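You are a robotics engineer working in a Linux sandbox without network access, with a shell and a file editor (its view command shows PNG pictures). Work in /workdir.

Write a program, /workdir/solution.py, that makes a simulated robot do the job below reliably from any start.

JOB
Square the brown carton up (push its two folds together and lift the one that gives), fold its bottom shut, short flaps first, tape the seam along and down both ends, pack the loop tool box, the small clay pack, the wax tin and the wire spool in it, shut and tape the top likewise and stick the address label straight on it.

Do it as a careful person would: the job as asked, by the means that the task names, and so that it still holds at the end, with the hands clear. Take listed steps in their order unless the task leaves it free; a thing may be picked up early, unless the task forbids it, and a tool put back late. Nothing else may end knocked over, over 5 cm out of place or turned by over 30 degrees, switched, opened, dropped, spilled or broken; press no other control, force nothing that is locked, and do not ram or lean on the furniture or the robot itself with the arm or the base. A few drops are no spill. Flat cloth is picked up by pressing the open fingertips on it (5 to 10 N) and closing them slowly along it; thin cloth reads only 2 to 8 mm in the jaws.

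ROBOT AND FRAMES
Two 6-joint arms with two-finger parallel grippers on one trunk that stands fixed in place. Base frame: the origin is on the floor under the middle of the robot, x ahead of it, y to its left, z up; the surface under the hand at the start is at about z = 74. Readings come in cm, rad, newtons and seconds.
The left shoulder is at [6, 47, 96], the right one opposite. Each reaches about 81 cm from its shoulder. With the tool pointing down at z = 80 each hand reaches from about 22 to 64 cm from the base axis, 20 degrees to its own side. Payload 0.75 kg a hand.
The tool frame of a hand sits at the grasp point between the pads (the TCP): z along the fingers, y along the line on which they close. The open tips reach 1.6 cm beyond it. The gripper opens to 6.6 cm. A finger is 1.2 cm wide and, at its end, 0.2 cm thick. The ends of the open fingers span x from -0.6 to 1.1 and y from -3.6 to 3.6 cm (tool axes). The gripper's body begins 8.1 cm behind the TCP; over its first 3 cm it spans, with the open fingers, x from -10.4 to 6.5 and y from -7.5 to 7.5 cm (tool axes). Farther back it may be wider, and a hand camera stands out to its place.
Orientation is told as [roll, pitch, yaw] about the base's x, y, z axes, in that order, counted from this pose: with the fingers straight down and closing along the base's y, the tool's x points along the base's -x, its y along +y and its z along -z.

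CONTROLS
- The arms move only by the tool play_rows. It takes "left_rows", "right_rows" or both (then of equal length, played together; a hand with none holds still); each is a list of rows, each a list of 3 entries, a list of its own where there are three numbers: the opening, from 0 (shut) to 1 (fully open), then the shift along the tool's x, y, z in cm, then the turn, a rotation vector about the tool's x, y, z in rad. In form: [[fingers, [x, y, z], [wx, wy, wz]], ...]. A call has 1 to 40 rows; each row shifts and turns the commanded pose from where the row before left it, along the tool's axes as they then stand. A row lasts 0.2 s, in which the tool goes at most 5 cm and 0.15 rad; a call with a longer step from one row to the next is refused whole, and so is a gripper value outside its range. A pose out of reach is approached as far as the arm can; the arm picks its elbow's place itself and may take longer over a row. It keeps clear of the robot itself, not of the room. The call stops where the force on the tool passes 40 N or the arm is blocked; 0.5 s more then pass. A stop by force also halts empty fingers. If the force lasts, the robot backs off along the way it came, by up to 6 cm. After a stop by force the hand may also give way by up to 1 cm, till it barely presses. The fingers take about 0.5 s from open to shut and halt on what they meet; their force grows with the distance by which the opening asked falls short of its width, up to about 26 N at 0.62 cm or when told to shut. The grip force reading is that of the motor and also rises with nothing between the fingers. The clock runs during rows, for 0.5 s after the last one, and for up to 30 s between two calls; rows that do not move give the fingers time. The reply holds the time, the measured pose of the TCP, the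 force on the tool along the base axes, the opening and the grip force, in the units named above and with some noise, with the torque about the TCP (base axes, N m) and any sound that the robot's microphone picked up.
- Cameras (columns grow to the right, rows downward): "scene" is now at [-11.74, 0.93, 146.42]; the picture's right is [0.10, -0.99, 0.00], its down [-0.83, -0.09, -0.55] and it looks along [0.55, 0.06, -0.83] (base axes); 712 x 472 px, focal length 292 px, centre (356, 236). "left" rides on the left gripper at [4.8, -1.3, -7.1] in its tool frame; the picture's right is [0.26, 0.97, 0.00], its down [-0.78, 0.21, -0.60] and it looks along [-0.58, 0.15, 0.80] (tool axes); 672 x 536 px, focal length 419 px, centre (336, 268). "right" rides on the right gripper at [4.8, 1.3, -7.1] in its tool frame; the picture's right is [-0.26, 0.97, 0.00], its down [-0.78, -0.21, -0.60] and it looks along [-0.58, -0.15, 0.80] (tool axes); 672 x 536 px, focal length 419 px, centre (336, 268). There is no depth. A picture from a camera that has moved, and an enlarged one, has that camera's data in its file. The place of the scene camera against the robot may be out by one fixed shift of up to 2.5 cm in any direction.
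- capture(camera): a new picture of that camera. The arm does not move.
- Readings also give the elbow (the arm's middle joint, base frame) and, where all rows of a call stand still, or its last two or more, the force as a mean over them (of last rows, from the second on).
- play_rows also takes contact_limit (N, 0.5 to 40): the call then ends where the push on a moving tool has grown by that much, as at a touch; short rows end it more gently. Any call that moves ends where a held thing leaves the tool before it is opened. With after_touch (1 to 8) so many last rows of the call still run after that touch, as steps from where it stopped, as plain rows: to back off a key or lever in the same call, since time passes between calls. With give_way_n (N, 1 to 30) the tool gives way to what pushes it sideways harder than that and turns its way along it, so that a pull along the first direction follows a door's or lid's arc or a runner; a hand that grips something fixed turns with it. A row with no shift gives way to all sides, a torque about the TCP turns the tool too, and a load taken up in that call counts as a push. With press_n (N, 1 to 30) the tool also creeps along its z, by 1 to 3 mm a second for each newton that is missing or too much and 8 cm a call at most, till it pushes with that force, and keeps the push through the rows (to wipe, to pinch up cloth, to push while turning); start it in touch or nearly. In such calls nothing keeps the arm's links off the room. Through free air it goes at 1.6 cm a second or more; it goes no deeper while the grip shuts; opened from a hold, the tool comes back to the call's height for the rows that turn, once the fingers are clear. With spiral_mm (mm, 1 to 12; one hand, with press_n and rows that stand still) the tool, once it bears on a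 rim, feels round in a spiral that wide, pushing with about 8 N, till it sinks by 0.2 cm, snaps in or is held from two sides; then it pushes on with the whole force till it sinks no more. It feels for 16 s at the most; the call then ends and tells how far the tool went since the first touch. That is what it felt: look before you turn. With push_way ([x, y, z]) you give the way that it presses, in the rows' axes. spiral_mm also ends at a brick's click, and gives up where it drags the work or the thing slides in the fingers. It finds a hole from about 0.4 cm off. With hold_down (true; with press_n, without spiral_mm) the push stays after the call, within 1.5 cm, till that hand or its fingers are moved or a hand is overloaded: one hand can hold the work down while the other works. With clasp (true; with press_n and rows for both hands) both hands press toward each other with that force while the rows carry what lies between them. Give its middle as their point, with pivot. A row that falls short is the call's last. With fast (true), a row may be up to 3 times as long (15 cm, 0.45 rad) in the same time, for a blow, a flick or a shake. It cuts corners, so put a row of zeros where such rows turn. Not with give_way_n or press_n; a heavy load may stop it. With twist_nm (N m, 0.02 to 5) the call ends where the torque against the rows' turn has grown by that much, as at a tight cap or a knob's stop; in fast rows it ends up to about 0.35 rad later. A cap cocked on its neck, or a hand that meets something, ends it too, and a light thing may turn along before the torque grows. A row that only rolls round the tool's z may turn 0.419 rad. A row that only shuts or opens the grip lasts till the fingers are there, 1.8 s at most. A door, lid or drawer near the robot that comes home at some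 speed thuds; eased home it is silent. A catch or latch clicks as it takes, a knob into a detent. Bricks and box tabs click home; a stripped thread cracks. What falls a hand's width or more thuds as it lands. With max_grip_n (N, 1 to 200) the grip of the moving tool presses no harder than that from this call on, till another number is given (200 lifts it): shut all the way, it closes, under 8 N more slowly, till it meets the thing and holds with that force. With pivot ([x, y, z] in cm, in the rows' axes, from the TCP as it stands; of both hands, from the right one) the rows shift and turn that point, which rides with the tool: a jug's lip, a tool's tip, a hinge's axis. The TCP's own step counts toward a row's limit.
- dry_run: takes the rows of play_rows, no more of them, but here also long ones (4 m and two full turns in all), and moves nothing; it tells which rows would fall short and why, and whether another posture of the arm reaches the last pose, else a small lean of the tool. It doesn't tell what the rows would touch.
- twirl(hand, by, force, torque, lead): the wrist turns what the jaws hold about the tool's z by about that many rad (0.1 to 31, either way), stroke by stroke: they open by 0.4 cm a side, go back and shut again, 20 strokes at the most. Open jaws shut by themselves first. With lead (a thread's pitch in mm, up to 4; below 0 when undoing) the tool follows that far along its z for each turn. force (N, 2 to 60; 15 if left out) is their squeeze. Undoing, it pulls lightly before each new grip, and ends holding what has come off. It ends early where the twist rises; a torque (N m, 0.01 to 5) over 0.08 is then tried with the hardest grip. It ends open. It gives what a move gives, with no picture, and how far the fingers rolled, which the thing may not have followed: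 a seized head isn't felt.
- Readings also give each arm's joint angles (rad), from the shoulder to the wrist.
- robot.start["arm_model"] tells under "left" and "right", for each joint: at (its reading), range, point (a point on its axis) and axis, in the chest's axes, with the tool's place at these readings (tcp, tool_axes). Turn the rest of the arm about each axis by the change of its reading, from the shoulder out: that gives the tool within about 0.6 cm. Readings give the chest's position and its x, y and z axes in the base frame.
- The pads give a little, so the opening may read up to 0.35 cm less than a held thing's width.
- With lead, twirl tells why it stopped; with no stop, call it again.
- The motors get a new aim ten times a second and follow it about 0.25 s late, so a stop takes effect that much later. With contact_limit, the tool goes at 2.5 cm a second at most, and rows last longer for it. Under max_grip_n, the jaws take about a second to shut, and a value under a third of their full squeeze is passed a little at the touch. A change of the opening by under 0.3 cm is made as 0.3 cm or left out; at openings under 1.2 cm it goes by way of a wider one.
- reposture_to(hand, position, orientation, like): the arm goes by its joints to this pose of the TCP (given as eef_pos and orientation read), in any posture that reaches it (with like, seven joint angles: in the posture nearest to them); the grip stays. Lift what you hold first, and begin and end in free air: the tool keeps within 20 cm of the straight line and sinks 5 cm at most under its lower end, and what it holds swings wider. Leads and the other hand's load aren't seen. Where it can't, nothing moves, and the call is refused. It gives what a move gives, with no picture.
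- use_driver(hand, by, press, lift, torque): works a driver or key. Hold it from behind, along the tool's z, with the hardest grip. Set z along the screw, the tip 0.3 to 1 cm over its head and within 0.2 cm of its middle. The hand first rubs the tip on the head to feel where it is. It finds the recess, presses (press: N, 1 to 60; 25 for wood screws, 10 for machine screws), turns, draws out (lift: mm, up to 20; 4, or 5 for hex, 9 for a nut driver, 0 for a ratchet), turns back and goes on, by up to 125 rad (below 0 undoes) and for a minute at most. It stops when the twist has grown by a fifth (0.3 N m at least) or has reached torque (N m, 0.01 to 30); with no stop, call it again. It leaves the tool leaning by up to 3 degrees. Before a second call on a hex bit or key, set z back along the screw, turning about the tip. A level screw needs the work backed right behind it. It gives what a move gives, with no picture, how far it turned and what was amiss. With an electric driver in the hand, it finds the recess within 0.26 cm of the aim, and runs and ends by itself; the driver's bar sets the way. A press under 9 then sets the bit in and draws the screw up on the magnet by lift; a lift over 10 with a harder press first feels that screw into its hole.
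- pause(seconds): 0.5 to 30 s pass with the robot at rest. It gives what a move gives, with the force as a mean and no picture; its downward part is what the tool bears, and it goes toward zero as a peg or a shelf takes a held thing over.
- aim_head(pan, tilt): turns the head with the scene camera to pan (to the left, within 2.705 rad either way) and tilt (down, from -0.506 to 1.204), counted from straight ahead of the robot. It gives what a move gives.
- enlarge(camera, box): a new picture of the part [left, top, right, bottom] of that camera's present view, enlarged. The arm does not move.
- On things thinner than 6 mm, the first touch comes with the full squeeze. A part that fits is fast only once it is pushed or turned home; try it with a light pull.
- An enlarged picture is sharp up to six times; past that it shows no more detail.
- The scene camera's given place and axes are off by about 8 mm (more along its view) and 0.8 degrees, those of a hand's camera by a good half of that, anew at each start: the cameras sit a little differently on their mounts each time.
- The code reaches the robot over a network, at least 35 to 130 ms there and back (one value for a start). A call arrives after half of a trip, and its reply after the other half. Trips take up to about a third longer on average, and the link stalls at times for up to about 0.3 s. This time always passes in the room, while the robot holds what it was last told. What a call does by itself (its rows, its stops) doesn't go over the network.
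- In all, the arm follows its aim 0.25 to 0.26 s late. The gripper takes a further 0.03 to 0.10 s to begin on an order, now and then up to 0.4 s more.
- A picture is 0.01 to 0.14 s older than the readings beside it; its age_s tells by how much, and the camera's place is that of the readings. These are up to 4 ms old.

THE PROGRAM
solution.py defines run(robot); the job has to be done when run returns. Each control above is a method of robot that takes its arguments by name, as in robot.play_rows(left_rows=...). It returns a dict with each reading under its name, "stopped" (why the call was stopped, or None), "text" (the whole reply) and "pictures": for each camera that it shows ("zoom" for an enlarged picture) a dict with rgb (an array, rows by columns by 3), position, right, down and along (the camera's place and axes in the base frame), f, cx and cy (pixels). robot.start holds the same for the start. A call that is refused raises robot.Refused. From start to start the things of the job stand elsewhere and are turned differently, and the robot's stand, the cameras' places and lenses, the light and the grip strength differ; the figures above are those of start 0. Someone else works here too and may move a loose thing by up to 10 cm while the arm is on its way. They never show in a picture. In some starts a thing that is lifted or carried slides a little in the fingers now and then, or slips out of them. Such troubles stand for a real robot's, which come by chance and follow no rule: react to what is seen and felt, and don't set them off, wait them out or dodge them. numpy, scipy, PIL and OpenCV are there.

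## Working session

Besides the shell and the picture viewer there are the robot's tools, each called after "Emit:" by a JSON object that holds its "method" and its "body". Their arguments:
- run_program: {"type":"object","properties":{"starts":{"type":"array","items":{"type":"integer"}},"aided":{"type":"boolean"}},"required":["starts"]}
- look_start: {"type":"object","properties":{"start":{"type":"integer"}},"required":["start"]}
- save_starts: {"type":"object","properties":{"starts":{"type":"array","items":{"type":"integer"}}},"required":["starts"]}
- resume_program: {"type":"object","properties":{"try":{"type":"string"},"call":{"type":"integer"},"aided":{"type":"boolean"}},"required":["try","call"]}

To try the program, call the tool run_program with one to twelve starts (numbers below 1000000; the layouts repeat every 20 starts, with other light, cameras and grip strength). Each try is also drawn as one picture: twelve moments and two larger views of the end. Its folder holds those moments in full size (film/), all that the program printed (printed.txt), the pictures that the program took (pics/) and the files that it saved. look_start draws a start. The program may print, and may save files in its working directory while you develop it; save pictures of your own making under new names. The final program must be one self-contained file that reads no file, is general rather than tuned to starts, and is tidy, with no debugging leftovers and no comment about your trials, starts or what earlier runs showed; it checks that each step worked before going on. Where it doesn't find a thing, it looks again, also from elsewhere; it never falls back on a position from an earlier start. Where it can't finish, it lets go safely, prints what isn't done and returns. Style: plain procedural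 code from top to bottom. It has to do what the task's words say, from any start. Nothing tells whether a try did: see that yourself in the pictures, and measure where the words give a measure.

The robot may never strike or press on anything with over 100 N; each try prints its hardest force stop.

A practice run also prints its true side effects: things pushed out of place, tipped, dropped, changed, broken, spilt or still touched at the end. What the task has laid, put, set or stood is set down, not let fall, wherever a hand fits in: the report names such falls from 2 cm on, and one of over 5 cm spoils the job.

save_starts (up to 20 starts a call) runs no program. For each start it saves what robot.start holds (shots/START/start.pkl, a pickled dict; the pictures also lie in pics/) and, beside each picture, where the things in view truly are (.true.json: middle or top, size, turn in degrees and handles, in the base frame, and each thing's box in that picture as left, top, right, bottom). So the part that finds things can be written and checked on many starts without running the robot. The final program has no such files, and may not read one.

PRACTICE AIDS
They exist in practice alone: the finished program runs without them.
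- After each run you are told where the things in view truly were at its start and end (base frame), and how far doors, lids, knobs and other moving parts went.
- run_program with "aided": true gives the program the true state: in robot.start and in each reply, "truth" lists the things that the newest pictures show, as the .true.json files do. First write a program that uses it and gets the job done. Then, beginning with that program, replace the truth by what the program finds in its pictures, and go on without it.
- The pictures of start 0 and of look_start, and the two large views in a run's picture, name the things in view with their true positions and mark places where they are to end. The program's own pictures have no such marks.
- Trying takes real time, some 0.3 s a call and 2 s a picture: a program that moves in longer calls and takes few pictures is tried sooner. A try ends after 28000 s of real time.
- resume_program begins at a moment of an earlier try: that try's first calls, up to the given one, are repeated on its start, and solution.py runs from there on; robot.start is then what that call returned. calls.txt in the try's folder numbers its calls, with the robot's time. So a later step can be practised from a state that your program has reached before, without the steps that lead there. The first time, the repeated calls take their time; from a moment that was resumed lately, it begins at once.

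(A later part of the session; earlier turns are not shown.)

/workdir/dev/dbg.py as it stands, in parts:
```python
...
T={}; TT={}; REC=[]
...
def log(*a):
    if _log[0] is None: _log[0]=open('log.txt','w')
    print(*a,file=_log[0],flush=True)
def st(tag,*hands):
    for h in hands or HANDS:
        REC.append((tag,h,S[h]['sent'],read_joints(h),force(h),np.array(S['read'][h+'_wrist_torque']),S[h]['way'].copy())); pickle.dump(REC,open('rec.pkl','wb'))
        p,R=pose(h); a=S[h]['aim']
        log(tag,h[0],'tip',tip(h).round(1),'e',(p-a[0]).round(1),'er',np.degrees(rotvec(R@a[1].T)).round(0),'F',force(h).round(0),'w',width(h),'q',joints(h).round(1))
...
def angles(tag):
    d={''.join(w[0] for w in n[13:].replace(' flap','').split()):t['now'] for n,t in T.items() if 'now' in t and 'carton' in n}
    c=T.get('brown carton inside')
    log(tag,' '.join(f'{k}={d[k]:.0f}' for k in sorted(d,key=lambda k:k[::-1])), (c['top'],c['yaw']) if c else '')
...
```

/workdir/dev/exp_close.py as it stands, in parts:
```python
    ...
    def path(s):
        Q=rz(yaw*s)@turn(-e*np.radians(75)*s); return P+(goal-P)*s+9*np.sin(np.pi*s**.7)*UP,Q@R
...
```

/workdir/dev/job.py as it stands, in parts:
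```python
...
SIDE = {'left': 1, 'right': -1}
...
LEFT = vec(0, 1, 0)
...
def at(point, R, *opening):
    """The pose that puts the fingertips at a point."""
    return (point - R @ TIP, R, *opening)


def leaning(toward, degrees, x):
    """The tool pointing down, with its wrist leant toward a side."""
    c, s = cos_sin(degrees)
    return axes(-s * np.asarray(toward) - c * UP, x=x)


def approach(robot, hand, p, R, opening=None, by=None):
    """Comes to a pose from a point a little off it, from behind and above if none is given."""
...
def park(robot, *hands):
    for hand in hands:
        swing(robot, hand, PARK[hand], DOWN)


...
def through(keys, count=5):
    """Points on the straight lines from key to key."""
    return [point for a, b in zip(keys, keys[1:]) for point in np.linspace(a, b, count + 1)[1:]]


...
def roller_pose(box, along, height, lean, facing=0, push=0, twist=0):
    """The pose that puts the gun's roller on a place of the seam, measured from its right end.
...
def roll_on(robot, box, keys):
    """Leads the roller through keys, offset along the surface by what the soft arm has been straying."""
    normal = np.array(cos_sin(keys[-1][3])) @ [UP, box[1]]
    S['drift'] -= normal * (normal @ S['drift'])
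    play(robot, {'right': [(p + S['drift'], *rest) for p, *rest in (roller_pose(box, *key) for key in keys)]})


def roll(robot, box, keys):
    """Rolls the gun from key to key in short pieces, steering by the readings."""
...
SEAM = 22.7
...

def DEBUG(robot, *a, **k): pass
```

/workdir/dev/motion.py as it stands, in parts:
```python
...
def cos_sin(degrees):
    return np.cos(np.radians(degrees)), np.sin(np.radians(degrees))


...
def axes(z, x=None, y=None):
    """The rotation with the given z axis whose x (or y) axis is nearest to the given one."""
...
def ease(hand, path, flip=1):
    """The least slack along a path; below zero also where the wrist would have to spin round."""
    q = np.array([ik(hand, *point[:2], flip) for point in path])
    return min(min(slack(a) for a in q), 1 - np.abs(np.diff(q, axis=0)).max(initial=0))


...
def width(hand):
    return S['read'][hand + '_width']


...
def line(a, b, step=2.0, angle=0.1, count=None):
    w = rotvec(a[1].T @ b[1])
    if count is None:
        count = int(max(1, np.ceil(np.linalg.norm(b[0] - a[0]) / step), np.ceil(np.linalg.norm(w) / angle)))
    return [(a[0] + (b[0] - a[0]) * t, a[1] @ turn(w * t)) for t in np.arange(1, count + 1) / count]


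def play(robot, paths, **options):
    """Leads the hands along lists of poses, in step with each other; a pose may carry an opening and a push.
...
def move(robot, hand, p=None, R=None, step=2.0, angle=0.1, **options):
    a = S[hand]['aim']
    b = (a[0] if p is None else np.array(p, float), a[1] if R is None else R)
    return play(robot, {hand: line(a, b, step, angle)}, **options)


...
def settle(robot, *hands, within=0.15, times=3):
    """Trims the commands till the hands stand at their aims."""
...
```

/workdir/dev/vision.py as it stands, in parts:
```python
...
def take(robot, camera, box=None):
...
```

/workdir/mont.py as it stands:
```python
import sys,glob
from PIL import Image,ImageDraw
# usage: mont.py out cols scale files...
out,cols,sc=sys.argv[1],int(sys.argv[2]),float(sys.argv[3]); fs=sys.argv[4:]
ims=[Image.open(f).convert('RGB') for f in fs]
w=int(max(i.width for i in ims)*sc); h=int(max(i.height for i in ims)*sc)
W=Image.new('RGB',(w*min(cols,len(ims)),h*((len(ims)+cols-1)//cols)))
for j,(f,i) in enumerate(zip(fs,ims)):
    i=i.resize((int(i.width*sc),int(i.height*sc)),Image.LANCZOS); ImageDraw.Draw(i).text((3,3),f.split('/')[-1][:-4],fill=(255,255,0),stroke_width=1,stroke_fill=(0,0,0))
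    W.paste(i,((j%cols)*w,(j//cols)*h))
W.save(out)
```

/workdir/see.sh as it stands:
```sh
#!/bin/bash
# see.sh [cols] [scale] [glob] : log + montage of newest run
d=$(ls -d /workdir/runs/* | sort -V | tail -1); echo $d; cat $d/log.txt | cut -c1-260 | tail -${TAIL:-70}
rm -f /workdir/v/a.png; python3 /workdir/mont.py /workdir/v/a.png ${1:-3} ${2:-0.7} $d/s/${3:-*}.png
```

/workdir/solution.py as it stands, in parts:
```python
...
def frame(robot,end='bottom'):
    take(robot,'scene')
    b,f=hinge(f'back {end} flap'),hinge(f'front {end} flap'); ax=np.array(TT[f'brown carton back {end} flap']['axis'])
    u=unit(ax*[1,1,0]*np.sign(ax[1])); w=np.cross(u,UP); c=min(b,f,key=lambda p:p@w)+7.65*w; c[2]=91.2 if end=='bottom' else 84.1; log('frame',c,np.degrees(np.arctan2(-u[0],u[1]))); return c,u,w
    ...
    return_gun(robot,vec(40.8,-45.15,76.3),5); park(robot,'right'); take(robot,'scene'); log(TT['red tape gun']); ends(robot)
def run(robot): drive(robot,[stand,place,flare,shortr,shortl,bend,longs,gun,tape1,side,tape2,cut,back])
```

View /workdir/v/a.png

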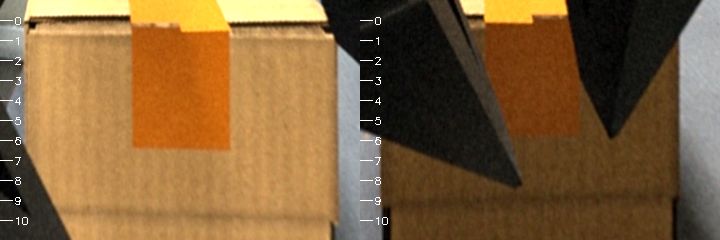

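```bash
cd /workdir
python3 - <<'E'
s=open('dev/job.py').read()
s=s.replace('''def DEBUG(robot''','''def tape_first_half(robot, box):
    """Lays tape up the right wall and onto the seam, while the left hand holds the flaps."""
    move(robot, 'right', *roller_pose(box, -2, -5.5, -32, -90)[:2])
    settle(robot, 'right')
    S.update(drift=np.zeros(3), handle=width('right'))
    S['right']['trim'] = np.zeros(6)
    roll(robot, box, [(-2, -5.5, -32, -90, 0), (-1, -4.5, -32, -90, 0), (-0.3, -4.5, -32, -90, 0)])
    keys = [(-0.3, -4.5, -32, -90, 0, 0), (0, -4.2, -32, -90, 6, 7), (0, -2.1, -32, -90, 6, 11), (0, 0, -32, -90, 6, 15),
            (0, 3, -32, -90, 3, 15)]
    roll_on(robot, box, through(keys, 4))
    DEBUG(robot, 'wall', quiet=True)
    roll(robot, box, [(0, 1.5, -32, 0, 0), (1.5, 1.5, -20, 0, 0), (1.5, 0, -15, 0, 14), (4, 0, 5, 0, 14), (9, 0, 10, 0, 14)])


def tape_second_half(robot, box):
    """Lays tape along the rest of the seam and down the left wall, and tips the gun back onto its blade."""
    roll(robot, box, [(9, 0, 10, 0, 14), (20, 0, 15, 0, 14), (SEAM - 0.3, 0, 22, 0, 14), (SEAM + 0.3, 0, 40, 45, 5), (SEAM, -0.5, 46, 90, 2)])
    keys = [(SEAM, -0.5, 46, 90, 2, 0), (SEAM, -1, 46, 90, 5, -5), (SEAM, -3.2, 46, 90, 5, -9), (SEAM, -5.5, 46, 90, 5, -13)]
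    roll_on(robot, box, through(keys, 5))
    DEBUG(robot, 'wall', quiet=True)
    roll_on(robot, box, through([keys[-1], (SEAM, -5.5, 32, 90, 5, -13)], 6))
    DEBUG(robot, 'cut', quiet=True)
    keys = [(SEAM, -5.5, 32, 90, 5, -13), (SEAM + 1.5, -5, 15, 90, 0, -6), (SEAM + 2.5, -3, 5, 90, 0, 0), (SEAM + 3, 7, 0, 90, 0, 0),
            (SEAM / 2, 8, 0, 90, 0, 0), (0, 8, 0, 90, 0, 0), (-9, 7, -15, 90, 0, 0)]
    roll_on(robot, box, through(keys, 5))


def quarter_turn(robot, place, goal, u, start):
    """Clasps the carton by its ends and rolls it away from the robot by a right angle, close above the table.

    Start is how far it has been rolled from standing on its top flaps; place and goal are those of its clasped middle."""
    w = np.cross(u, UP)

    def clasp(hand, angle, gap, push, lift=0):
        k, (cos, sin), toward = SIDE[hand], cos_sin(start + angle), np.array(cos_sin(angle - 45)) @ [UP, w]
        middle = place + (goal - place) * angle / 90
        middle[2] = TABLE + max(11.4 * cos, -6 * cos) + 7.85 * abs(sin) + lift
        R = axes(-0.87 * k * u - 0.5 * toward, x=-toward)
        return *at(middle + k * (SEAM / 2 + 0.4 + gap) * u, R), 1, -k * push * u

    for hand in HANDS:
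        approach(robot, hand, *clasp(hand, 0, 2, 0)[:3], 8 * UP + 2 * SIDE[hand] * u)
    for keys, count in (([(0, 2, 0, 0), (0, -0.2, 0, 0), (0, -0.2, 6, 0)], 6), ([(0, -0.2, 6, 0), (10, -0.2, 6, 1), (45, -0.2, 6, 1)], 7),
                        ([(45, -0.2, 6, 1), (80, -0.2, 6, 1), (90, -0.2, 6, 0)], 7), ([(90, -0.2, 6, 0), (90, 0, 0, 0), (90, 3, 0, 0)], 5)):
        log_ease = [ease(hand, [clasp(hand, *key) for key in through(keys, count)]) for hand in HANDS]
        play(robot, {hand: [clasp(hand, *key) for key in through(keys, count)] for hand in HANDS})
        DEBUG(robot, (keys[-1][0], np.round(log_ease, 2).tolist()), *HANDS)
    play(robot, {hand: line(S[hand]['aim'], (S[hand]['aim'][0] + 8 * UP, S[hand]['aim'][1])) for hand in HANDS})


def DEBUG(robot''')
open('dev/job.py','w').write(s)
s=open('solution.py').read()
s=s.replace("def run(","""def flip(robot):
    S['pics']=1; c,u,w=frame(robot)
    quarter_turn(robot,c,c,u,0); quarter_turn(robot,c,c,u,90); park(robot,*HANDS); DEBUG(robot,'up'); log(frame(robot,'top')); log([(k,t.get('pivot')) for k,t in T.items() if 'pivot' in t])
def run(""").replace("cut,back])","cut,back,flip])")
open('solution.py','w').write(s)
E
echo "074_start6 back" > resume.txt
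cat > /tmp/c3.py <<'E'
import sys; sys.path.insert(0,'/workdir/dev')
from job import *
np.set_printoptions(precision=1,suppress=True)
for th in (0,11):
 u=rz(th)@LEFT; w=np.cross(u,UP)
 for sx in (1,-1):
  for hand in HANDS:
    k=SIDE[hand]; path=[]
    for a in range(0,91,10):
        t=np.array(cos_sin(a-45))@[UP,w]; R=axes(-.87*k*u-.5*t,x=-sx*t); path.append(at(vec(34,-10,83)+k*11.7*u,R))
    print(th,sx,hand,round(ease(hand,path),2),ik(hand,*path[0]),ik(hand,*path[4]),ik(hand,*path[-1]))
E
python3 /tmp/c3.py
```

```text
0 1 left -4.94 [0.9 0.6 2.1 2.8 0.8 2.4] [ 0.8  0.5  2.   2.   0.7 -2.6] [ 0.6  0.8  1.7  1.5  1.1 -1.5]
0 1 right -5.0 [0.3 0.4 2.6 2.2 1.1 2.4] [ 0.2  0.4  2.4  1.6  1.  -2.8] [ 0.2  0.6  2.   1.2  1.3 -1.8]
0 -1 left 0.27 [ 0.9  0.6  2.1  2.8  0.8 -0.7] [0.8 0.6 2.  2.  0.7 0.5] [0.6 0.8 1.7 1.5 1.1 1.6]
0 -1 right 0.52 [ 0.3  0.5  2.6  2.2  1.1 -0.8] [0.2 0.4 2.4 1.6 1.  0.3] [0.2 0.6 2.  1.2 1.3 1.3]
11 1 left -5.14 [ 1.1  0.5  2.2 -3.   0.8  2.2] [ 0.9  0.5  2.1  2.5  0.6 -2.9] [ 0.7  0.7  1.9  1.8  1.  -1.7]
11 1 right -5.01 [0.2 0.5 2.4 1.9 1.1 2.5] [ 0.2  0.5  2.2  1.4  1.1 -2.7] [ 0.2  0.7  1.8  1.1  1.5 -1.7]
11 -1 left -5.14 [ 1.1  0.6  2.2 -3.   0.8 -0.9] [0.9 0.5 2.1 2.5 0.6 0.3] [0.7 0.7 1.9 1.8 1.  1.4]
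11 -1 right 0.5 [ 0.2  0.5  2.4  1.9  1.1 -0.6] [0.2 0.5 2.2 1.4 1.1 0.5] [0.2 0.7 1.8 1.1 1.5 1.4]
```

```bash
cd /workdir; cat > /tmp/c3.py <<'E'
import sys; sys.path.insert(0,'/workdir/dev')
from job import *
np.set_printoptions(precision=1,suppress=True)
for tilt,a0 in ((42,45),(42,35),(42,28)):
 for th,x in ((8,33.5),(14,33.5),(11,35)):
  u=rz(th)@LEFT; w=np.cross(u,UP); c,s=cos_sin(tilt)
  for hand in HANDS:
    k=SIDE[hand]; path=[]
    for a in range(0,91,5):
        t=np.array(cos_sin(a-a0))@[UP,w]; R=axes(-c*k*u-s*t,x=t); path.append(at(vec(x,-10,83)+k*11.7*u,R))
    print(tilt,a0,th,hand,round(ease(hand,path),2),ik(hand,*path[0]),ik(hand,*path[8]),ik(hand,*path[-1]))
E
python3 /tmp/c3.py
```

```text
42 45 8 left -5.08 [ 1.2  0.5  2.2 -2.7  0.6 -1.2] [0.9 0.4 2.  1.9 0.3 0.8] [0.7 0.7 1.7 1.4 1.  1.8]
42 45 8 right 0.54 [ 0.4  0.3  2.6  2.2  0.9 -0.7] [0.3 0.3 2.2 1.3 0.9 0.6] [0.3 0.7 1.8 0.9 1.5 1.6]
42 45 14 left -4.98 [ 1.2  0.5  2.1 -2.4  0.7 -1.3] [1.  0.4 2.1 2.3 0.3 0.5] [0.7 0.6 1.8 1.6 0.9 1.7]
42 45 14 right 0.45 [ 0.3  0.4  2.5  2.   0.9 -0.6] [0.3 0.4 2.1 1.2 0.9 0.7] [0.3 0.7 1.6 0.9 1.6 1.6]
42 45 11 left -5.01 [ 1.2  0.5  2.1 -2.6  0.6 -1.2] [0.9 0.4 2.  2.  0.3 0.8] [0.7 0.7 1.7 1.4 1.  1.8]
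42 45 11 right 0.46 [ 0.3  0.4  2.5  2.1  0.9 -0.6] [0.3 0.4 2.1 1.2 0.9 0.7] [0.3 0.7 1.6 0.9 1.5 1.6]
42 35 8 left -5.08 [ 1.1  0.5  2.1 -2.9  0.5 -0.9] [0.9 0.5 2.  1.6 0.5 1.2] [0.7 0.8 1.7 1.4 1.2 1.9]
42 35 8 right 0.42 [ 0.3  0.3  2.5  2.   0.8 -0.4] [0.3 0.4 2.1 1.1 1.  0.9] [0.3 0.7 1.7 0.9 1.6 1.7]
42 35 14 left -4.98 [ 1.2  0.5  2.1 -2.5  0.5 -1.1] [0.9 0.4 2.  1.9 0.4 1. ] [0.7 0.7 1.8 1.6 1.1 1.8]
42 35 14 right 0.32 [ 0.3  0.3  2.4  1.8  0.8 -0.3] [0.3 0.4 2.  1.  1.  0.9] [0.3 0.8 1.5 0.9 1.7 1.7]
42 35 11 left -5.01 [ 1.1  0.5  2.1 -2.7  0.5 -1. ] [0.9 0.5 2.  1.7 0.4 1.2] [0.7 0.8 1.7 1.5 1.1 1.9]
42 35 11 right 0.34 [ 0.3  0.3  2.4  1.9  0.8 -0.3] [0.3 0.4 2.  1.1 1.  0.9] [0.3 0.8 1.5 0.9 1.7 1.7]
42 28 8 left -5.05 [ 1.1  0.4  2.1 -3.1  0.4 -0.7] [0.8 0.5 1.9 1.5 0.6 1.3] [0.7 0.8 1.6 1.4 1.3 1.9]
42 28 8 right 0.34 [ 0.3  0.3  2.4  1.8  0.8 -0.1] [0.3 0.4 2.1 1.1 1.  1. ] [0.2 0.8 1.6 0.9 1.7 1.8]
42 28 14 left -4.94 [ 1.1  0.4  2.1 -2.7  0.4 -0.9] [0.9 0.5 2.  1.7 0.5 1.2] [0.7 0.7 1.8 1.6 1.2 1.9]
42 28 14 right 0.24 [ 0.3  0.3  2.3  1.6  0.8 -0. ] [0.3 0.5 2.  1.  1.1 1.1] [0.3 0.9 1.5 0.9 1.8 1.8]
42 28 11 left -5.06 [ 1.1  0.5  2.1 -2.9  0.3 -0.8] [0.8 0.5 1.9 1.6 0.5 1.3] [0.6 0.8 1.6 1.5 1.2 1.9]
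42 28 11 right 0.26 [ 0.3  0.3  2.3  1.7  0.8 -0. ] [0.3 0.5 2.  1.  1.1 1.1] [0.3 0.9 1.5 0.9 1.7 1.8]
```

```bash
cd /workdir; python3 - <<'E'
s=open('dev/job.py').read()
s=s.replace('''        R = axes(-0.87 * k * u - 0.5 * toward, x=-toward)
        return *at(middle + k * (SEAM / 2 + 0.4 + gap) * u, R), 1, -k * push * u
''','''        R = leaning(u, 48, -u) if hand == 'left' else axes(0.77 * u - 0.64 * toward, x=toward)
        return *at(middle + k * (SEAM / 2 + 0.55 + gap) * u, R), hand == 'right', -k * push * u
''')
open('dev/job.py','w').write(s)
E
```

```text
(no output)
```

Emit:
{"method": "resume_program", "body": {"try": "074_start6", "call": 355, "aided": true}}

```text
start 6: the program ran to its end; ended at 596 s after 41 calls; force stops 0; side effects: none; picture: runs/075_start6/film.png
truly, at the start (base frame, cm): brown carton middle [43.0, -10.7, 74.2], turned -80.0 degrees; loop tool box middle [42.2, 18.3, 75.2], turned 100.0 degrees; brown carton inside top [38.9, -11.4, 81.8], turned -80.0 degrees; small clay pack middle [31.9, 14.1, 75.6], turned -54.0 degrees; wax tin middle [39.5, 36.2, 75.3], turned -137.0 degrees; wire spool middle [30.4, 30.6, 75.7], turned 36.0 degrees; address label middle [55.0, 20.1, 81.5], turned -83.0 degrees; brown carton left bottom flap middle [34.3, -8.7, 74.8], turned to 0.0 degrees (shut 90.0, open 0.0); lid middle [41.0, 47.5, 84.6], turned -90.0 degrees; brown carton front bottom flap middle [34.5, -12.2, 74.2], turned to 0.0 degrees (shut 90.0, open 0.0); brown carton left wall middle [42.4, -7.2, 74.8], turned to 2.0 degrees (shut 90.0, open 0.0); brown carton left top flap middle [50.5, -5.8, 74.8], turned to 0.0 degrees (shut 90.0, open 0.0); brown carton front top flap middle [51.5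, -9.2, 74.2], turned to 0.0 degrees (shut 90.0, open 0.0); shellac tub middle [41.0, 47.5, 79.4], turned -90.0 degrees; brown carton back bottom flap middle [37.1, -27.0, 75.1], turned to 0.0 degrees (shut 90.0, open 0.0); brown carton back wall middle [45.6, -25.5, 75.1], turned to 178.0 degrees (shut 90.0, open 0.0)
truly, at the end (base frame, cm): brown carton middle [28.1, -11.8, 86.4], turned -79.0 degrees; loop tool box middle [42.2, 18.4, 75.2], turned 100.0 degrees; brown carton inside top [35.7, -10.4, 90.6], turned -79.0 degrees; small clay pack middle [32.0, 16.1, 75.6], turned -51.0 degrees; wax tin middle [39.5, 36.2, 75.3], turned -137.0 degrees; wire spool middle [30.4, 30.6, 75.7], turned 36.0 degrees; address label middle [55.0, 20.1, 81.5], turned -83.0 degrees; lid middle [41.0, 47.5, 84.6], turned -90.0 degrees; lid middle [41.0, -67.0, 84.6], turned -90.0 degrees; shellac tub middle [41.0, 47.5, 79.4], turned -90.0 degrees; clay slip tub middle [41.0, -67.0, 79.4], turned -90.0 degrees; red tape gun middle [44.7, -42.8, 76.9], turned 6.0 degrees; brown carton right wall middle [37.9, -21.7, 86.4], turned to 87.7 degrees (shut 90.0, open 0.0); brown carton right bottom flap middle [37.3, -17.9, 90.4], turned to 96.7 degrees (shut 90.0, open 0.0)
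truly, parts that move: brown carton left bottom flap turns from 90 (shut) to 0 (open) degrees: 0 at the start, 0 to 99.6 on the way, 99.5 at the end; brown carton front bottom flap turns from 90 (shut) to 0 (open) degrees: 0 at the start, 0 to 90.6 on the way, 90.5 at the end; brown carton left wall turns from 90 (shut) to 0 (open) degrees: 2 at the start, 2 to 87.7 on the way, 87.7 at the end; brown carton left top flap turns from 90 (shut) to 0 (open) degrees: 0 at the start, 0 to 1.6 on the way, 1.5 at the end; brown carton front top flap turns from 90 (shut) to 0 (open) degrees: 0 at the start, 0 to 1.3 on the way, -0 at the end; brown carton back bottom flap turns from 90 (shut) to 0 (open) degrees: 0 at the start, 0 to 90.5 on the way, 90.4 at the end; brown carton back wall turns from 90 (shut) to 0 (open) degrees: 178 at the start, 92.3 to 178 on the way, 92.3 at the end; brown carton right top flap turns from 90 (shut) to 0 (open) degrees: 0.3 at the start, 0.3 to 4.1 on the way, 1.5 at the end
```

```bash
cd /workdir; TAIL=45 ./see.sh 4 0.5 | sed 's/  */ /g' | cut -c1-250
```

```text
/workdir/runs/075_start6
frame [ 34. -10.57 91.2 ] 11.534620653644717
(0, [0.17, 0.62]) l tip [31.7 0.9 85.4] e [0. 0.1 0. ] er [ 0. -0. 0.] F [-4. 14. 2.] w 0.0 q [0.9 0.4 2. 1.7 0.3 1.2]
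(0, [0.17, 0.62]) r tip [ 36.7 -22.4 85.5] e [ 0.4 -0.3 0.1] er [ 0. -0. -1.] F [ 1. -12. -3.] w 6.56 q [ 0.3 0.3 2.5 2. 0.9 -0.5]
(0, [0.17, 0.62]) bb=90 fb=90 lb=100 rb=97 lt=0 rt=0 bw=92 lw=88 rw=88 ([33.1, -10.7, 90.6], -77.0)
(45, [0.17, 0.63]) l tip [31.7 0.9 88.5] e [ 0. 0. -0.1] er [ 0. -0. 0.] F [-3. 9. 0.] w 0.0 q [0.9 0.3 2. 1.4 0.3 1.5]
(45, [0.17, 0.63]) r tip [ 37.1 -22.4 89.1] e [ 0.8 -0.3 0.5] er [ 0. -2. -1.] F [-4. -9. 1.] w 6.56 q [0.2 0.3 2.1 1.1 1.1 0.9]
(45, [0.17, 0.63]) bb=90 fb=90 lb=100 rb=97 lt=0 rt=0 bw=92 lw=88 rw=88 ([33.2, -10.7, 90.6], -77.0)
(90, [0.17, 0.48]) l tip [31.6 1. 81.7] e [-0. 0.1 -0.1] er [ 0. -0. 0.] F [-2. 8. 2.] w 0.0 q [0.9 0.5 2. 1.9 0.3 0.9]
(90, [0.17, 0.48]) r tip [ 37.1 -22.2 82.3] e [ 0.7 -0.2 0.5] er [ 0. -2. -0.] F [ -4. -10. 1.] w 6.56 q [0.2 0.7 1.7 0.9 1.5 1.5]
(90, [0.17, 0.48]) bb=90 lb=100 rb=97 ft=1 lt=0 rt=2 bw=92 lw=88 rw=88 ([33.2, -10.6, 90.7], -77.0)
(90, [0.19, 0.46]) l tip [31. 4. 81.6] e [ 0. -0. -0.2] er [-0. 0. 0.] F [ 2. -4. -3.] w 0.0 q [0.9 0.4 2.1 2. 0.4 0.7]
(90, [0.19, 0.46]) r tip [ 37.7 -25.2 82.1] e [ 0.7 -0. 0.3] er [ 0. -1. -0.] F [-4. 0. 2.] w 6.56 q [0.2 0.7 1.7 0.9 1.5 1.5]
(90, [0.19, 0.46]) bb=90 lb=100 rb=97 ft=1 lt=0 rt=2 bw=92 lw=88 rw=88 ([33.2, -10.7, 90.6], -77.0)
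(0, [0.19, 0.64]) l tip [31.9 1. 81.8] e [ 0.2 0.1 -0. ] er [ 0. -0. 0.] F [-3. 14. 2.] w 0.0 q [0.9 0.5 2. 1.9 0.3 0.9]
(0, [0.19, 0.64]) r tip [ 36.4 -22.3 81.7] e [ 0.1 -0.3 -0.1] er [-0. 0. -1.] F [ 2. -12. -3.] w 6.58 q [ 0.3 0.4 2.5 2.1 1. -0.7]
(0, [0.19, 0.64]) fb=90 lb=100 rb=97 ft=1 lt=0 rt=3 bw=92 lw=88 rw=88 ([33.3, -10.5, 90.7], -76.0)
(45, [0.17, 0.64]) l tip [31.8 1.1 84.3] e [ 0.1 0.2 -0.5] er [1. 0. 0.] F [-2. 8. -2.] w 0.0 q [0.9 0.4 2. 1.7 0.3 1.1]
(45, [0.17, 0.64]) r tip [ 36.5 -22.3 84.8] e [ 0.1 -0.2 0. ] er [-0. -1. -1.] F [-4. -7. 1.] w 6.56 q [0.2 0.4 2.1 1.1 1. 0.8]
(45, [0.17, 0.64]) bb=90 fb=90 lb=100 rb=97 ft=1 lt=0 rt=2 lw=88 rw=88 ([37.5, -9.6, 92.0], -77.0)
(90, [0.17, 0.43]) l tip [32.2 0.8 81.4] e [ 0.5 -0.1 1.4] er [-1. -0. 0.] F [-6. 22. 19.] w 0.0 q [0.9 0.5 2. 2. 0.4 0.8]
(90, [0.17, 0.43]) r tip [ 36.6 -22.4 80.1] e [ 0.2 -0.4 0.1] er [ 0. -1. 0.] F [ -5. -14. 2.] w 6.58 q [0.2 0.8 1.7 0.9 1.5 1.5]
(90, [0.17, 0.43]) fb=90 lb=100 rb=97 ft=1 lt=2 rt=4 bw=92 lw=88 rw=88 ([35.6, -10.5, 90.6], -79.0)
(90, [0.21, 0.43]) l tip [31.2 4. 79.8] e [ 0.2 0. -0.2] er [0. 0. 0.] F [ 2. -4. -3.] w 0.0 q [0.9 0.5 2.1 2.1 0.4 0.6]
(90, [0.21, 0.43]) r tip [ 37.2 -25. 80.1] e [0.2 0.1 0.1] er [ 0. -1. -0.] F [-5. 0. 2.] w 6.56 q [0.2 0.8 1.7 0.9 1.5 1.5]
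(90, [0.21, 0.43]) lb=100 rb=97 ft=-0 lt=2 rt=2 bw=92 lw=88 rw=88 ([35.7, -10.4, 90.6], -79.0)
frame [36.6 -9.97 84.1 ] 11.534620653644717
(array([36.6 , -9.97, 84.1 ]), array([-0.2 , 0.98, 0. ]), array([ 0.98, 0.2 , -0. ]))
[('brown carton right wall', [30.4, -22.6, 86.4]), ('brown carton right bottom flap', [37.8, -21.7, 90.8])]
== done flip call 396 t 595.2
```

View /workdir/v/a.png

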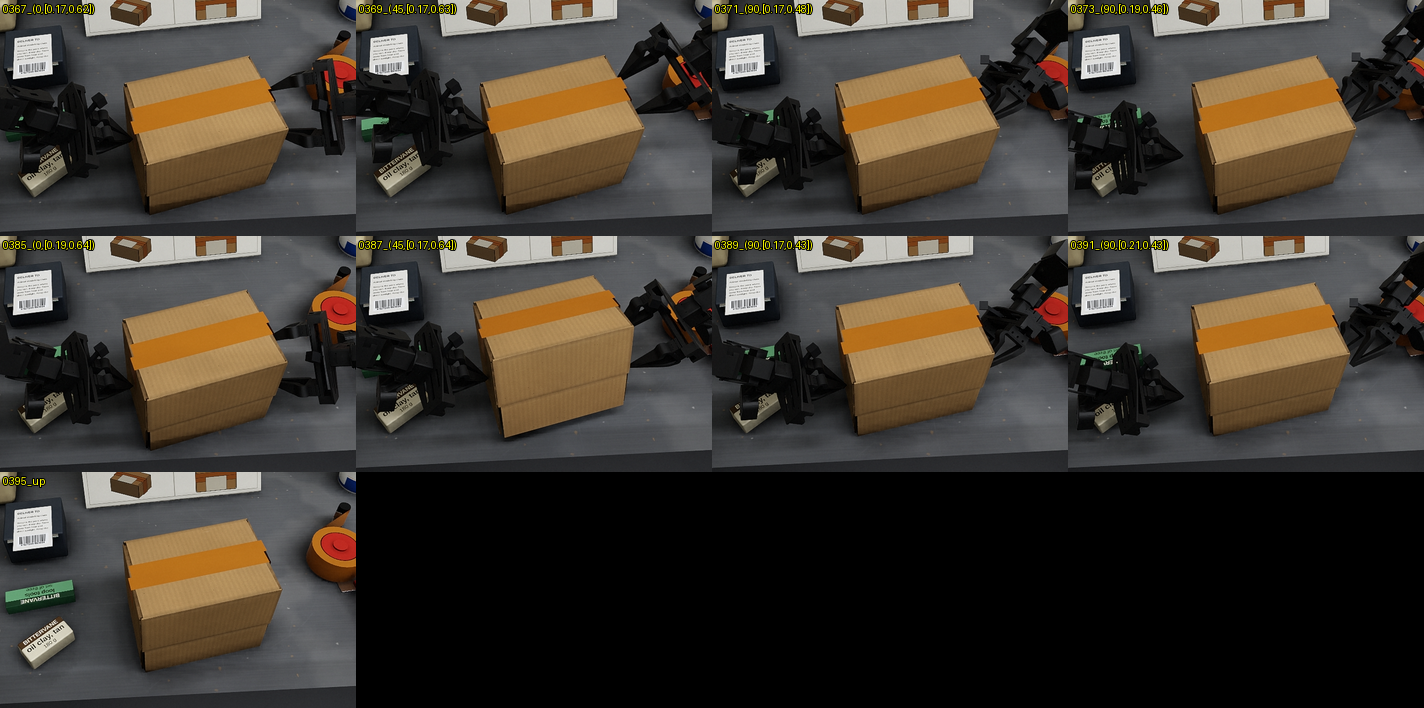

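```bash
cd /workdir; python3 - <<'E'
s=open('dev/job.py').read()
s=s.replace("-0.2, 6, ","-0.2, 13, ")
open('dev/job.py','w').write(s)
E
```

```text
(no output)
```

Emit:
{"method": "resume_program", "body": {"try": "074_start6", "call": 355, "aided": true}}

```text
start 6: the program ran to its end; ended at 598 s after 43 calls; force stops 0; side effects: none; picture: runs/076_start6/film.png
truly, at the start (base frame, cm): brown carton middle [43.0, -10.7, 74.2], turned -80.0 degrees; loop tool box middle [42.2, 18.3, 75.2], turned 100.0 degrees; brown carton inside top [38.9, -11.4, 81.8], turned -80.0 degrees; small clay pack middle [31.9, 14.1, 75.6], turned -54.0 degrees; wax tin middle [39.5, 36.2, 75.3], turned -137.0 degrees; wire spool middle [30.4, 30.6, 75.7], turned 36.0 degrees; address label middle [55.0, 20.1, 81.5], turned -83.0 degrees; brown carton left bottom flap middle [34.3, -8.7, 74.8], turned to 0.0 degrees (shut 90.0, open 0.0); lid middle [41.0, 47.5, 84.6], turned -90.0 degrees; brown carton front bottom flap middle [34.5, -12.2, 74.2], turned to 0.0 degrees (shut 90.0, open 0.0); brown carton left wall middle [42.4, -7.2, 74.8], turned to 2.0 degrees (shut 90.0, open 0.0); brown carton left top flap middle [50.5, -5.8, 74.8], turned to 0.0 degrees (shut 90.0, open 0.0); brown carton front top flap middle [51.5, -9.2, 74.2], turned to 0.0 degrees (shut 90.0, open 0.0); shellac tub middle [41.0, 47.5, 79.4], turned -90.0 degrees; brown carton back bottom flap middle [37.1, -27.0, 75.1], turned to 0.0 degrees (shut 90.0, open 0.0); brown carton back wall middle [45.6, -25.5, 75.1], turned to 178.0 degrees (shut 90.0, open 0.0)
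truly, at the end (base frame, cm): brown carton middle [29.3, -34.5, 86.4], turned -51.0 degrees; loop tool box middle [42.2, 18.4, 75.2], turned 100.0 degrees; brown carton inside top [35.3, -29.7, 90.6], turned -51.0 degrees; small clay pack middle [32.0, 16.1, 75.6], turned -51.0 degrees; wax tin middle [39.5, 36.2, 75.3], turned -137.0 degrees; wire spool middle [30.4, 30.6, 75.7], turned 36.0 degrees; address label middle [55.0, 20.1, 81.5], turned -83.0 degrees; lid middle [41.0, 47.5, 84.6], turned -90.0 degrees; brown carton front bottom flap middle [32.3, -32.1, 91.2], turned to 90.4 degrees (shut 90.0, open 0.0); lid middle [41.0, -67.0, 84.6], turned -90.0 degrees; shellac tub middle [41.0, 47.5, 79.4], turned -90.0 degrees; brown carton back bottom flap middle [38.7, -27.8, 91.2], turned to 90.4 degrees (shut 90.0, open 0.0); brown carton left bottom flap middle [30.8, -24.2, 90.3], turned to 98.3 degrees (shut 90.0, open 0.0); clay slip tub middle [41.0, -67.0, 79.4], turned -90.0 degrees; brown carton front top flap middle [29.4, -34.4, 77.8], turned to 1.2 degrees (shut 90.0, open 0.0); brown carton left wall middle [28.5, -21.2, 86.4], turned to 87.5 degrees (shut 90.0, open 0.0)
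truly, parts that move: brown carton left bottom flap turns from 90 (shut) to 0 (open) degrees: 0 at the start, 0 to 99.6 on the way, 98.3 at the end; brown carton front bottom flap turns from 90 (shut) to 0 (open) degrees: 0 at the start, 0 to 90.5 on the way, 90.4 at the end; brown carton left wall turns from 90 (shut) to 0 (open) degrees: 2 at the start, 2 to 87.7 on the way, 87.5 at the end; brown carton left top flap turns from 90 (shut) to 0 (open) degrees: 0 at the start, 0 to 0.6 on the way, 0.6 at the end; brown carton front top flap turns from 90 (shut) to 0 (open) degrees: 0 at the start, -12.4 to 1.3 on the way, 1.2 at the end; brown carton back bottom flap turns from 90 (shut) to 0 (open) degrees: 0 at the start, 0 to 90.5 on the way, 90.4 at the end; brown carton back wall turns from 90 (shut) to 0 (open) degrees: 178 at the start, 92.3 to 178 on the way, 92.4 at the end; brown carton right bottom flap turns from 90 (shut) to 0 (open) degrees: 96.8 at the start, 95.2 to 96.8 on the way, 95.2 at the end
```

```bash
cd /workdir; TAIL=45 ./see.sh 5 0.4 | sed 's/  */ /g' | cut -c1-350
```

```text
/workdir/runs/076_start6
frame [ 34. -10.57 91.2 ] 11.534620653644717
(0, [0.17, 0.62]) l tip [32. 1. 85.7] e [0.3 0.1 0.3] er [-0. -0. 1.] F [-5. 22. 2.] w 0.0 q [0.9 0.4 2. 1.7 0.3 1.2]
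(0, [0.17, 0.62]) r tip [ 36.5 -22.4 85.1] e [ 0.2 -0.4 -0.3] er [-0. 0. -1.] F [ 2. -22. 0.] w 6.56 q [ 0.3 0.3 2.5 2. 0.9 -0.5]
(0, [0.17, 0.62]) bb=90 fb=90 lb=100 rb=97 lt=0 rt=0 bw=92 lw=88 rw=88 ([33.2, -10.7, 90.6], -77.0)
(45, [0.17, 0.63]) l tip [31.7 1. 88.4] e [ 0.1 0.1 -0.2] er [0. 0. 0.] F [-4. 17. 0.] w 0.0 q [0.9 0.3 2. 1.4 0.3 1.5]
(45, [0.17, 0.63]) r tip [ 36.6 -22.3 88.7] e [ 0.3 -0.3 0.1] er [ 0. -1. -0.] F [ -3. -17. 1.] w 6.56 q [0.2 0.3 2.1 1.1 1.1 0.9]
(45, [0.17, 0.63]) bb=90 fb=90 lb=100 rb=97 bt=1 lt=0 bw=92 lw=88 rw=88 ([33.3, -10.5, 90.6], -77.0)
(90, [0.17, 0.48]) l tip [31.6 1. 81.9] e [-0.1 0.1 0.1] er [0. 0. 0.] F [-3. 14. 2.] w 0.0 q [0.9 0.5 2. 1.9 0.3 0.9]
(90, [0.17, 0.48]) r tip [ 36.5 -22.2 81.9] e [ 0.2 -0.2 0.1] er [ 1. -1. -0.] F [ -4. -13. 2.] w 6.58 q [0.2 0.7 1.7 0.9 1.5 1.5]
(90, [0.17, 0.48]) fb=90 lb=100 rb=97 bt=1 ft=1 lt=0 bw=92 lw=88 rw=88 ([33.1, -10.5, 90.7], -77.0)
(90, [0.19, 0.46]) l tip [31. 3.9 81.9] e [-0. -0.1 0. ] er [0. 0. 0.] F [ 3. -5. -3.] w 0.0 q [0.9 0.4 2.1 2. 0.4 0.8]
(90, [0.19, 0.46]) r tip [ 37.3 -25.2 82. ] e [ 0.3 -0.1 0.1] er [ 1. -1. -0.] F [-6. -0. 2.] w 6.56 q [0.2 0.7 1.7 0.9 1.5 1.5]
(90, [0.19, 0.46]) fb=90 lb=100 rb=97 bt=1 ft=1 lt=0 bw=92 lw=88 rw=88 ([33.1, -10.6, 90.6], -77.0)
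(0, [0.19, 0.64]) l tip [31.8 0.9 82.2] e [0.1 0. 0.4] er [ 0. -1. 0.] F [-4. 20. -0.] w 0.0 q [0.9 0.5 2. 1.9 0.3 0.9]
(0, [0.19, 0.64]) r tip [ 36.5 -22.3 82. ] e [ 0.1 -0.3 0.2] er [ 0. -0. -1.] F [ 6. -19. -5.] w 6.6 q [ 0.3 0.4 2.5 2.1 1. -0.7]
(0, [0.19, 0.64]) bb=90 fb=90 lb=100 rb=97 ft=1 lt=0 bw=92 lw=88 rw=88 ([33.3, -10.3, 91.1], -75.0)
(45, [0.17, 0.64]) l tip [31.3 0.7 84.8] e [-0.3 -0.2 -0. ] er [ 0. -0. -0.] F [-2. 12. -2.] w 0.0 q [0.9 0.4 2. 1.7 0.3 1.1]
(45, [0.17, 0.64]) r tip [ 36.7 -22.2 85.2] e [ 0.3 -0.2 0.4] er [ 0. -1. -1.] F [ -1. -13. 1.] w 6.6 q [0.2 0.3 2.1 1.1 1. 0.8]
(45, [0.17, 0.64]) bb=90 fb=90 lb=100 rb=97 ft=-3 lt=0 bw=92 lw=88 rw=88 ([39.4, -8.6, 92.5], -71.0)
(90, [0.17, 0.43]) l tip [31.3 0.3 80.7] e [-0.4 -0.6 0.7] er [-1. -1. -1.] F [-2. 9. 2.] w 0.0 q [0.9 0.5 2. 2.1 0.4 0.8]
(90, [0.17, 0.43]) r tip [ 36.3 -21.3 80.7] e [-0.1 0.7 0.7] er [ 2. -1. 0.] F [-5. -6. 3.] w 6.6 q [0.3 0.8 1.7 0.9 1.5 1.5]
(90, [0.17, 0.43]) bb=90 fb=90 lb=99 rb=97 bt=1 ft=-12 lt=0 lw=88 rw=88 ([37.3, -8.0, 92.4], -76.0)
(90, [0.21, 0.43]) l tip [31.1 3.9 80.1] e [ 0.1 -0.1 0.1] er [-0. -0. -0.] F [ 2. -5. -4.] w 0.0 q [0.9 0.5 2.1 2.1 0.4 0.6]
(90, [0.21, 0.43]) r tip [ 37.3 -24.9 80.4] e [0.3 0.2 0.4] er [ 1. -1. -0.] F [0. 2. 1.] w 6.58 q [0.2 0.8 1.7 0.9 1.5 1.5]
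(90, [0.21, 0.43]) fb=90 lb=99 rb=97 bt=1 ft=-12 lt=1 bw=92 lw=88 rw=88 ([38.5, -11.7, 92.3], -76.0)
 [396] TEXT ['the right upper arm leant on something, up to 5 N']
up bb=90 fb=90 lb=98 rb=95 ft=1 ([35.3, -29.7, 90.6], -51.0)
frame [ 37.86 -33.02 84.1 ] 8.880659150520247
(array([ 37.86, -33.02, 84.1 ]), array([-0.15, 0.99, -0. ]), array([ 0.99, 0.15, -0. ]))
[('brown carton front bottom flap', [29.3, -34.5, 91.2]), ('brown carton back bottom flap', [41.7, -25.4, 91.2]), ('brown carton left bottom flap', [28.5, -21.2, 90.8]), ('brown carton front top flap', [29.3, -34.5, 81.6]), ('brown carton left wall', [34.7, -1
== done flip call 398 t 597.2
```

View /workdir/v/a.png

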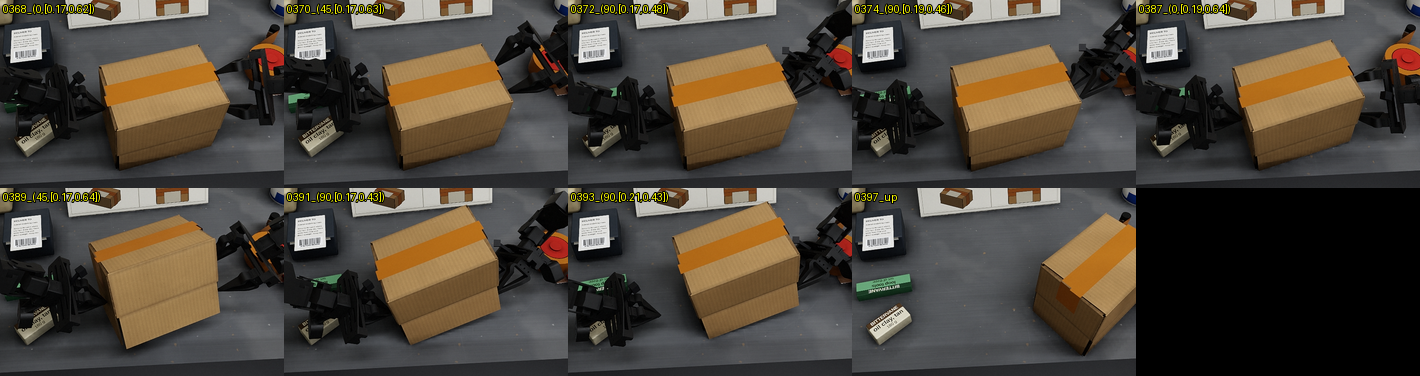

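```bash
cd /workdir; cp solution.py dev/exp_tape.py; python3 - <<'E'
s=open('solution.py').read()
a=s.index("def flip("); b=s.index("def run(")
s=s[:a]+'''def flip(robot):
    for tilt,roll,off,op in ((45,0,4.5,0),(25,0,0,0),(10,0,0,0),(3,0,0,1),(25,90,0,0)):
        c,u,w=frame(robot)
        def P(hand,gap,push,lift):
            k=SIDE[hand]; R=leaning(k*u,90-tilt,-k*u)@rz(roll)
            return *at(c+k*(SEAM/2+.85*np.sin(np.radians(tilt))*(roll==0)+gap)*u+off*w+(lift-3.5)*UP,R),op,-k*push*u
        log('test',tilt,roll,off,op,[ease(h,[P(h,0,0,0)]) for h in HANDS])
        for h in HANDS: approach(robot,h,*P(h,2,0,0)[:3],5*UP+2*SIDE[h]*u)
        for keys in ([(2,0,0),(-.2,0,0),(-.2,9,0)],[(-.2,9,0),(-.2,9,2)]):
            play(robot,{h:[P(h,*k) for k in through(keys,6)] for h in HANDS})
        st('up',*HANDS); take(robot,'scene'); angles('up')
        play(robot,{h:[P(h,*k) for k in through([(-.2,9,2),(-.2,9,0),(0,0,0),(3,0,0),(4,0,6)],5)] for h in HANDS})
'''+s[b:]
open('solution.py','w').write(s)
E
```

```text
(no output)
```

Emit:
{"method": "resume_program", "body": {"try": "074_start6", "call": 355, "aided": true}}

```text
start 6: the program ran to its end; ended at 636 s after 66 calls; force stops 0; side effects: none; picture: runs/077_start6/film.png
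truly, at the start (base frame, cm): brown carton middle [43.0, -10.7, 74.2], turned -80.0 degrees; loop tool box middle [42.2, 18.3, 75.2], turned 100.0 degrees; brown carton inside top [38.9, -11.4, 81.8], turned -80.0 degrees; small clay pack middle [31.9, 14.1, 75.6], turned -54.0 degrees; wax tin middle [39.5, 36.2, 75.3], turned -137.0 degrees; wire spool middle [30.4, 30.6, 75.7], turned 36.0 degrees; address label middle [55.0, 20.1, 81.5], turned -83.0 degrees; brown carton left bottom flap middle [34.3, -8.7, 74.8], turned to 0.0 degrees (shut 90.0, open 0.0); lid middle [41.0, 47.5, 84.6], turned -90.0 degrees; brown carton front bottom flap middle [34.5, -12.2, 74.2], turned to 0.0 degrees (shut 90.0, open 0.0); brown carton left wall middle [42.4, -7.2, 74.8], turned to 2.0 degrees (shut 90.0, open 0.0); brown carton left top flap middle [50.5, -5.8, 74.8], turned to 0.0 degrees (shut 90.0, open 0.0); brown carton front top flap middle [51.5, -9.2, 74.2], turned to 0.0 degrees (shut 90.0, open 0.0); shellac tub middle [41.0, 47.5, 79.4], turned -90.0 degrees; brown carton back bottom flap middle [37.1, -27.0, 75.1], turned to 0.0 degrees (shut 90.0, open 0.0); brown carton back wall middle [45.6, -25.5, 75.1], turned to 178.0 degrees (shut 90.0, open 0.0)
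truly, at the end (base frame, cm): brown carton middle [25.7, -11.2, 86.4], turned -72.0 degrees; loop tool box middle [42.2, 18.4, 75.2], turned 100.0 degrees; brown carton inside top [33.0, -8.9, 90.6], turned -72.0 degrees; small clay pack middle [32.6, 16.9, 75.6], turned -60.0 degrees; wax tin middle [39.5, 36.2, 75.3], turned -137.0 degrees; wire spool middle [30.4, 30.6, 75.7], turned 36.0 degrees; address label middle [55.0, 20.1, 81.5], turned -83.0 degrees; brown carton left wall middle [29.6, 1.5, 86.4], turned to 87.7 degrees (shut 90.0, open 0.0); brown carton right wall middle [36.5, -19.8, 86.4], turned to 87.7 degrees (shut 90.0, open 0.0); brown carton right bottom flap middle [35.5, -16.1, 90.4], turned to 96.7 degrees (shut 90.0, open 0.0); brown carton left bottom flap middle [30.6, -2.1, 90.2], turned to 99.5 degrees (shut 90.0, open 0.0); brown carton left top flap middle [29.6, 1.5, 78.2], turned to 0.3 degrees (shut 90.0, open 0.0); brown carton right top flap middle [36.5, -19.8, 78.2], turned to 0.3 degrees (shut 90.0, open 0.0); brown carton back bottom flap middle [36.8, -8.2, 91.2], turned to 90.4 degrees (shut 90.0, open 0.0); brown carton front bottom flap middle [29.3, -10.1, 91.2], turned to 90.4 degrees (shut 90.0, open 0.0); brown carton back wall middle [40.4, -7.0, 86.4], turned to 92.3 degrees (shut 90.0, open 0.0)
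truly, parts that move: brown carton left bottom flap turns from 90 (shut) to 0 (open) degrees: 0 at the start, 0 to 99.6 on the way, 99.5 at the end; brown carton front bottom flap turns from 90 (shut) to 0 (open) degrees: 0 at the start, 0 to 90.5 on the way, 90.4 at the end; brown carton left wall turns from 90 (shut) to 0 (open) degrees: 2 at the start, 2 to 87.7 on the way, 87.7 at the end; brown carton left top flap turns from 90 (shut) to 0 (open) degrees: 0 at the start, 0 to 0.3 on the way, 0.3 at the end; brown carton front top flap turns from 90 (shut) to 0 (open) degrees: 0 at the start, 0 to 1.3 on the way, 0.6 at the end; brown carton back bottom flap turns from 90 (shut) to 0 (open) degrees: 0 at the start, 0 to 90.5 on the way, 90.4 at the end; brown carton back wall turns from 90 (shut) to 0 (open) degrees: 178 at the start, 92.3 to 178 on the way, 92.3 at the end; brown carton right bottom flap turns from 90 (shut) to 0 (open) degrees: 96.8 at the start, 96.7 to 96.8 on the way, 96.7 at the end
```

```bash
cd /workdir; TAIL=45 ./see.sh 5 0.4 2>/dev/null | sed 's/  */ /g' | cut -c1-150
```

```text
/workdir/runs/077_start6
frame [ 34. -10.57 91.2 ] 11.534620653644717
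test 45 0 4.5 0 [np.float64(0.2581797145028554), np.float64(0.8594440535429578)]
up l tip [36. 2.2 89. ] e [-0.1 0.3 -0.6] er [1. 0. 0.] F [-2. 11. -3.] w 0.0 q [0.8 0.4 1.8 1. 0.4 1.8]
up r tip [ 40.8 -21.4 89.1] e [ 0. -0.2 -0.6] er [-0. 0. -0.] F [ 1. -10. -3.] w 0.0 q [0.3 0.3 1.9 0.9 1.1 1.1]
up bb=90 fb=90 lb=100 rb=97 bt=1 ft=1 lt=0 bw=92 lw=88 ([33.0, -10.4, 90.6], -77.0)
frame [ 33.94 -10.14 91.2 ] 13.339248903363403
test 25 0 0 0 [np.float64(0.4742554069484216), np.float64(0.7465090071754781)]
up l tip [31.4 1.3 89.2] e [ 0.1 0.3 -0.5] er [ 1. 0. -0.] F [-3. 12. -4.] w 0.0 q [0.9 0.3 2.1 2.4 0.6 0.5]
up r tip [ 36.7 -21.6 89.6] e [ 0.1 -0.3 -0.1] er [-0. -0. -0.] F [ 4. -12. -4.] w 0.0 q [0.2 0.4 2.1 1.2 1.3 0.7]
up bb=90 fb=90 lb=100 rb=97 bt=1 ft=1 lt=0 bw=92 lw=88 ([33.1, -10.0, 90.6], -76.0)
frame [34.03 -9.76 91.2 ] 13.897176315015358
test 10 0 0 0 [np.float64(0.4170833723933449), np.float64(0.5378304359639192)]
up l tip [31.3 1.4 89.2] e [-0. 0.2 -0.4] er [ 1. 0. -0.] F [-1. 14. -6.] w 0.0 q [0.9 0.5 2.2 2.6 1. 0.2]
up r tip [ 37.3 -21.2 89.4] e [ 0.5 -0.4 -0.3] er [-0. 0. -1.] F [ 10. -18. -4.] w 0.0 q [0.1 0.5 2. 1.4 1.5 0.6]
up bb=90 fb=90 lb=100 rb=97 bt=2 ft=0 lt=0 bw=92 lw=88 ([33.2, -9.7, 92.1], -75.0)
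frame [34.11 -9.49 91.2 ] 14.452428251092979
test 3 0 0 1 [np.float64(0.3673687570295283), np.float64(0.43316642054982646)]
up l tip [31. 1.9 87.3] e [-0.4 0.5 -2.3] er [ 3. 2. -0.] F [ 0. 7. -8.] w 6.6 q [0.9 0.6 2.2 2.7 1.2 0.2]
up r tip [ 37.1 -20.4 89.8] e [ 0.2 -0. 0.1] er [ 0. 0. -1.] F [ 7. -10. -4.] w 6.6 q [0.2 0.6 2. 1.5 1.6 0.5]
up bb=90 fb=90 lb=100 rb=97 bt=1 ft=1 lt=0 bw=92 lw=88 ([32.8, -9.1, 92.2], -74.0)
frame [33.94 -8.86 91.2 ] 16.260204708311964
test 25 90 0 0 [np.float64(0.46296569061871473), np.float64(0.733167007539002)]
up l tip [30.8 2.2 89. ] e [ 0. 0.3 -0.7] er [ 1. 0. -0.] F [-4. 16. -5.] w 0.0 q [ 0.9 0.3 2.2 2.5 0.5 -1.2]
up r tip [ 37.3 -20. 89.5] e [ 0.2 -0.4 -0.2] er [-1. 0. -0.] F [ 3. -16. -3.] w 0.0 q [0.2 0.4 2. 1.2 1.3 2.3]
up bb=90 fb=90 lb=100 rb=97 bt=1 ft=1 lt=0 bw=92 lw=88 ([32.9, -8.8, 90.6], -72.0)
== done flip call 421 t 636.3
```

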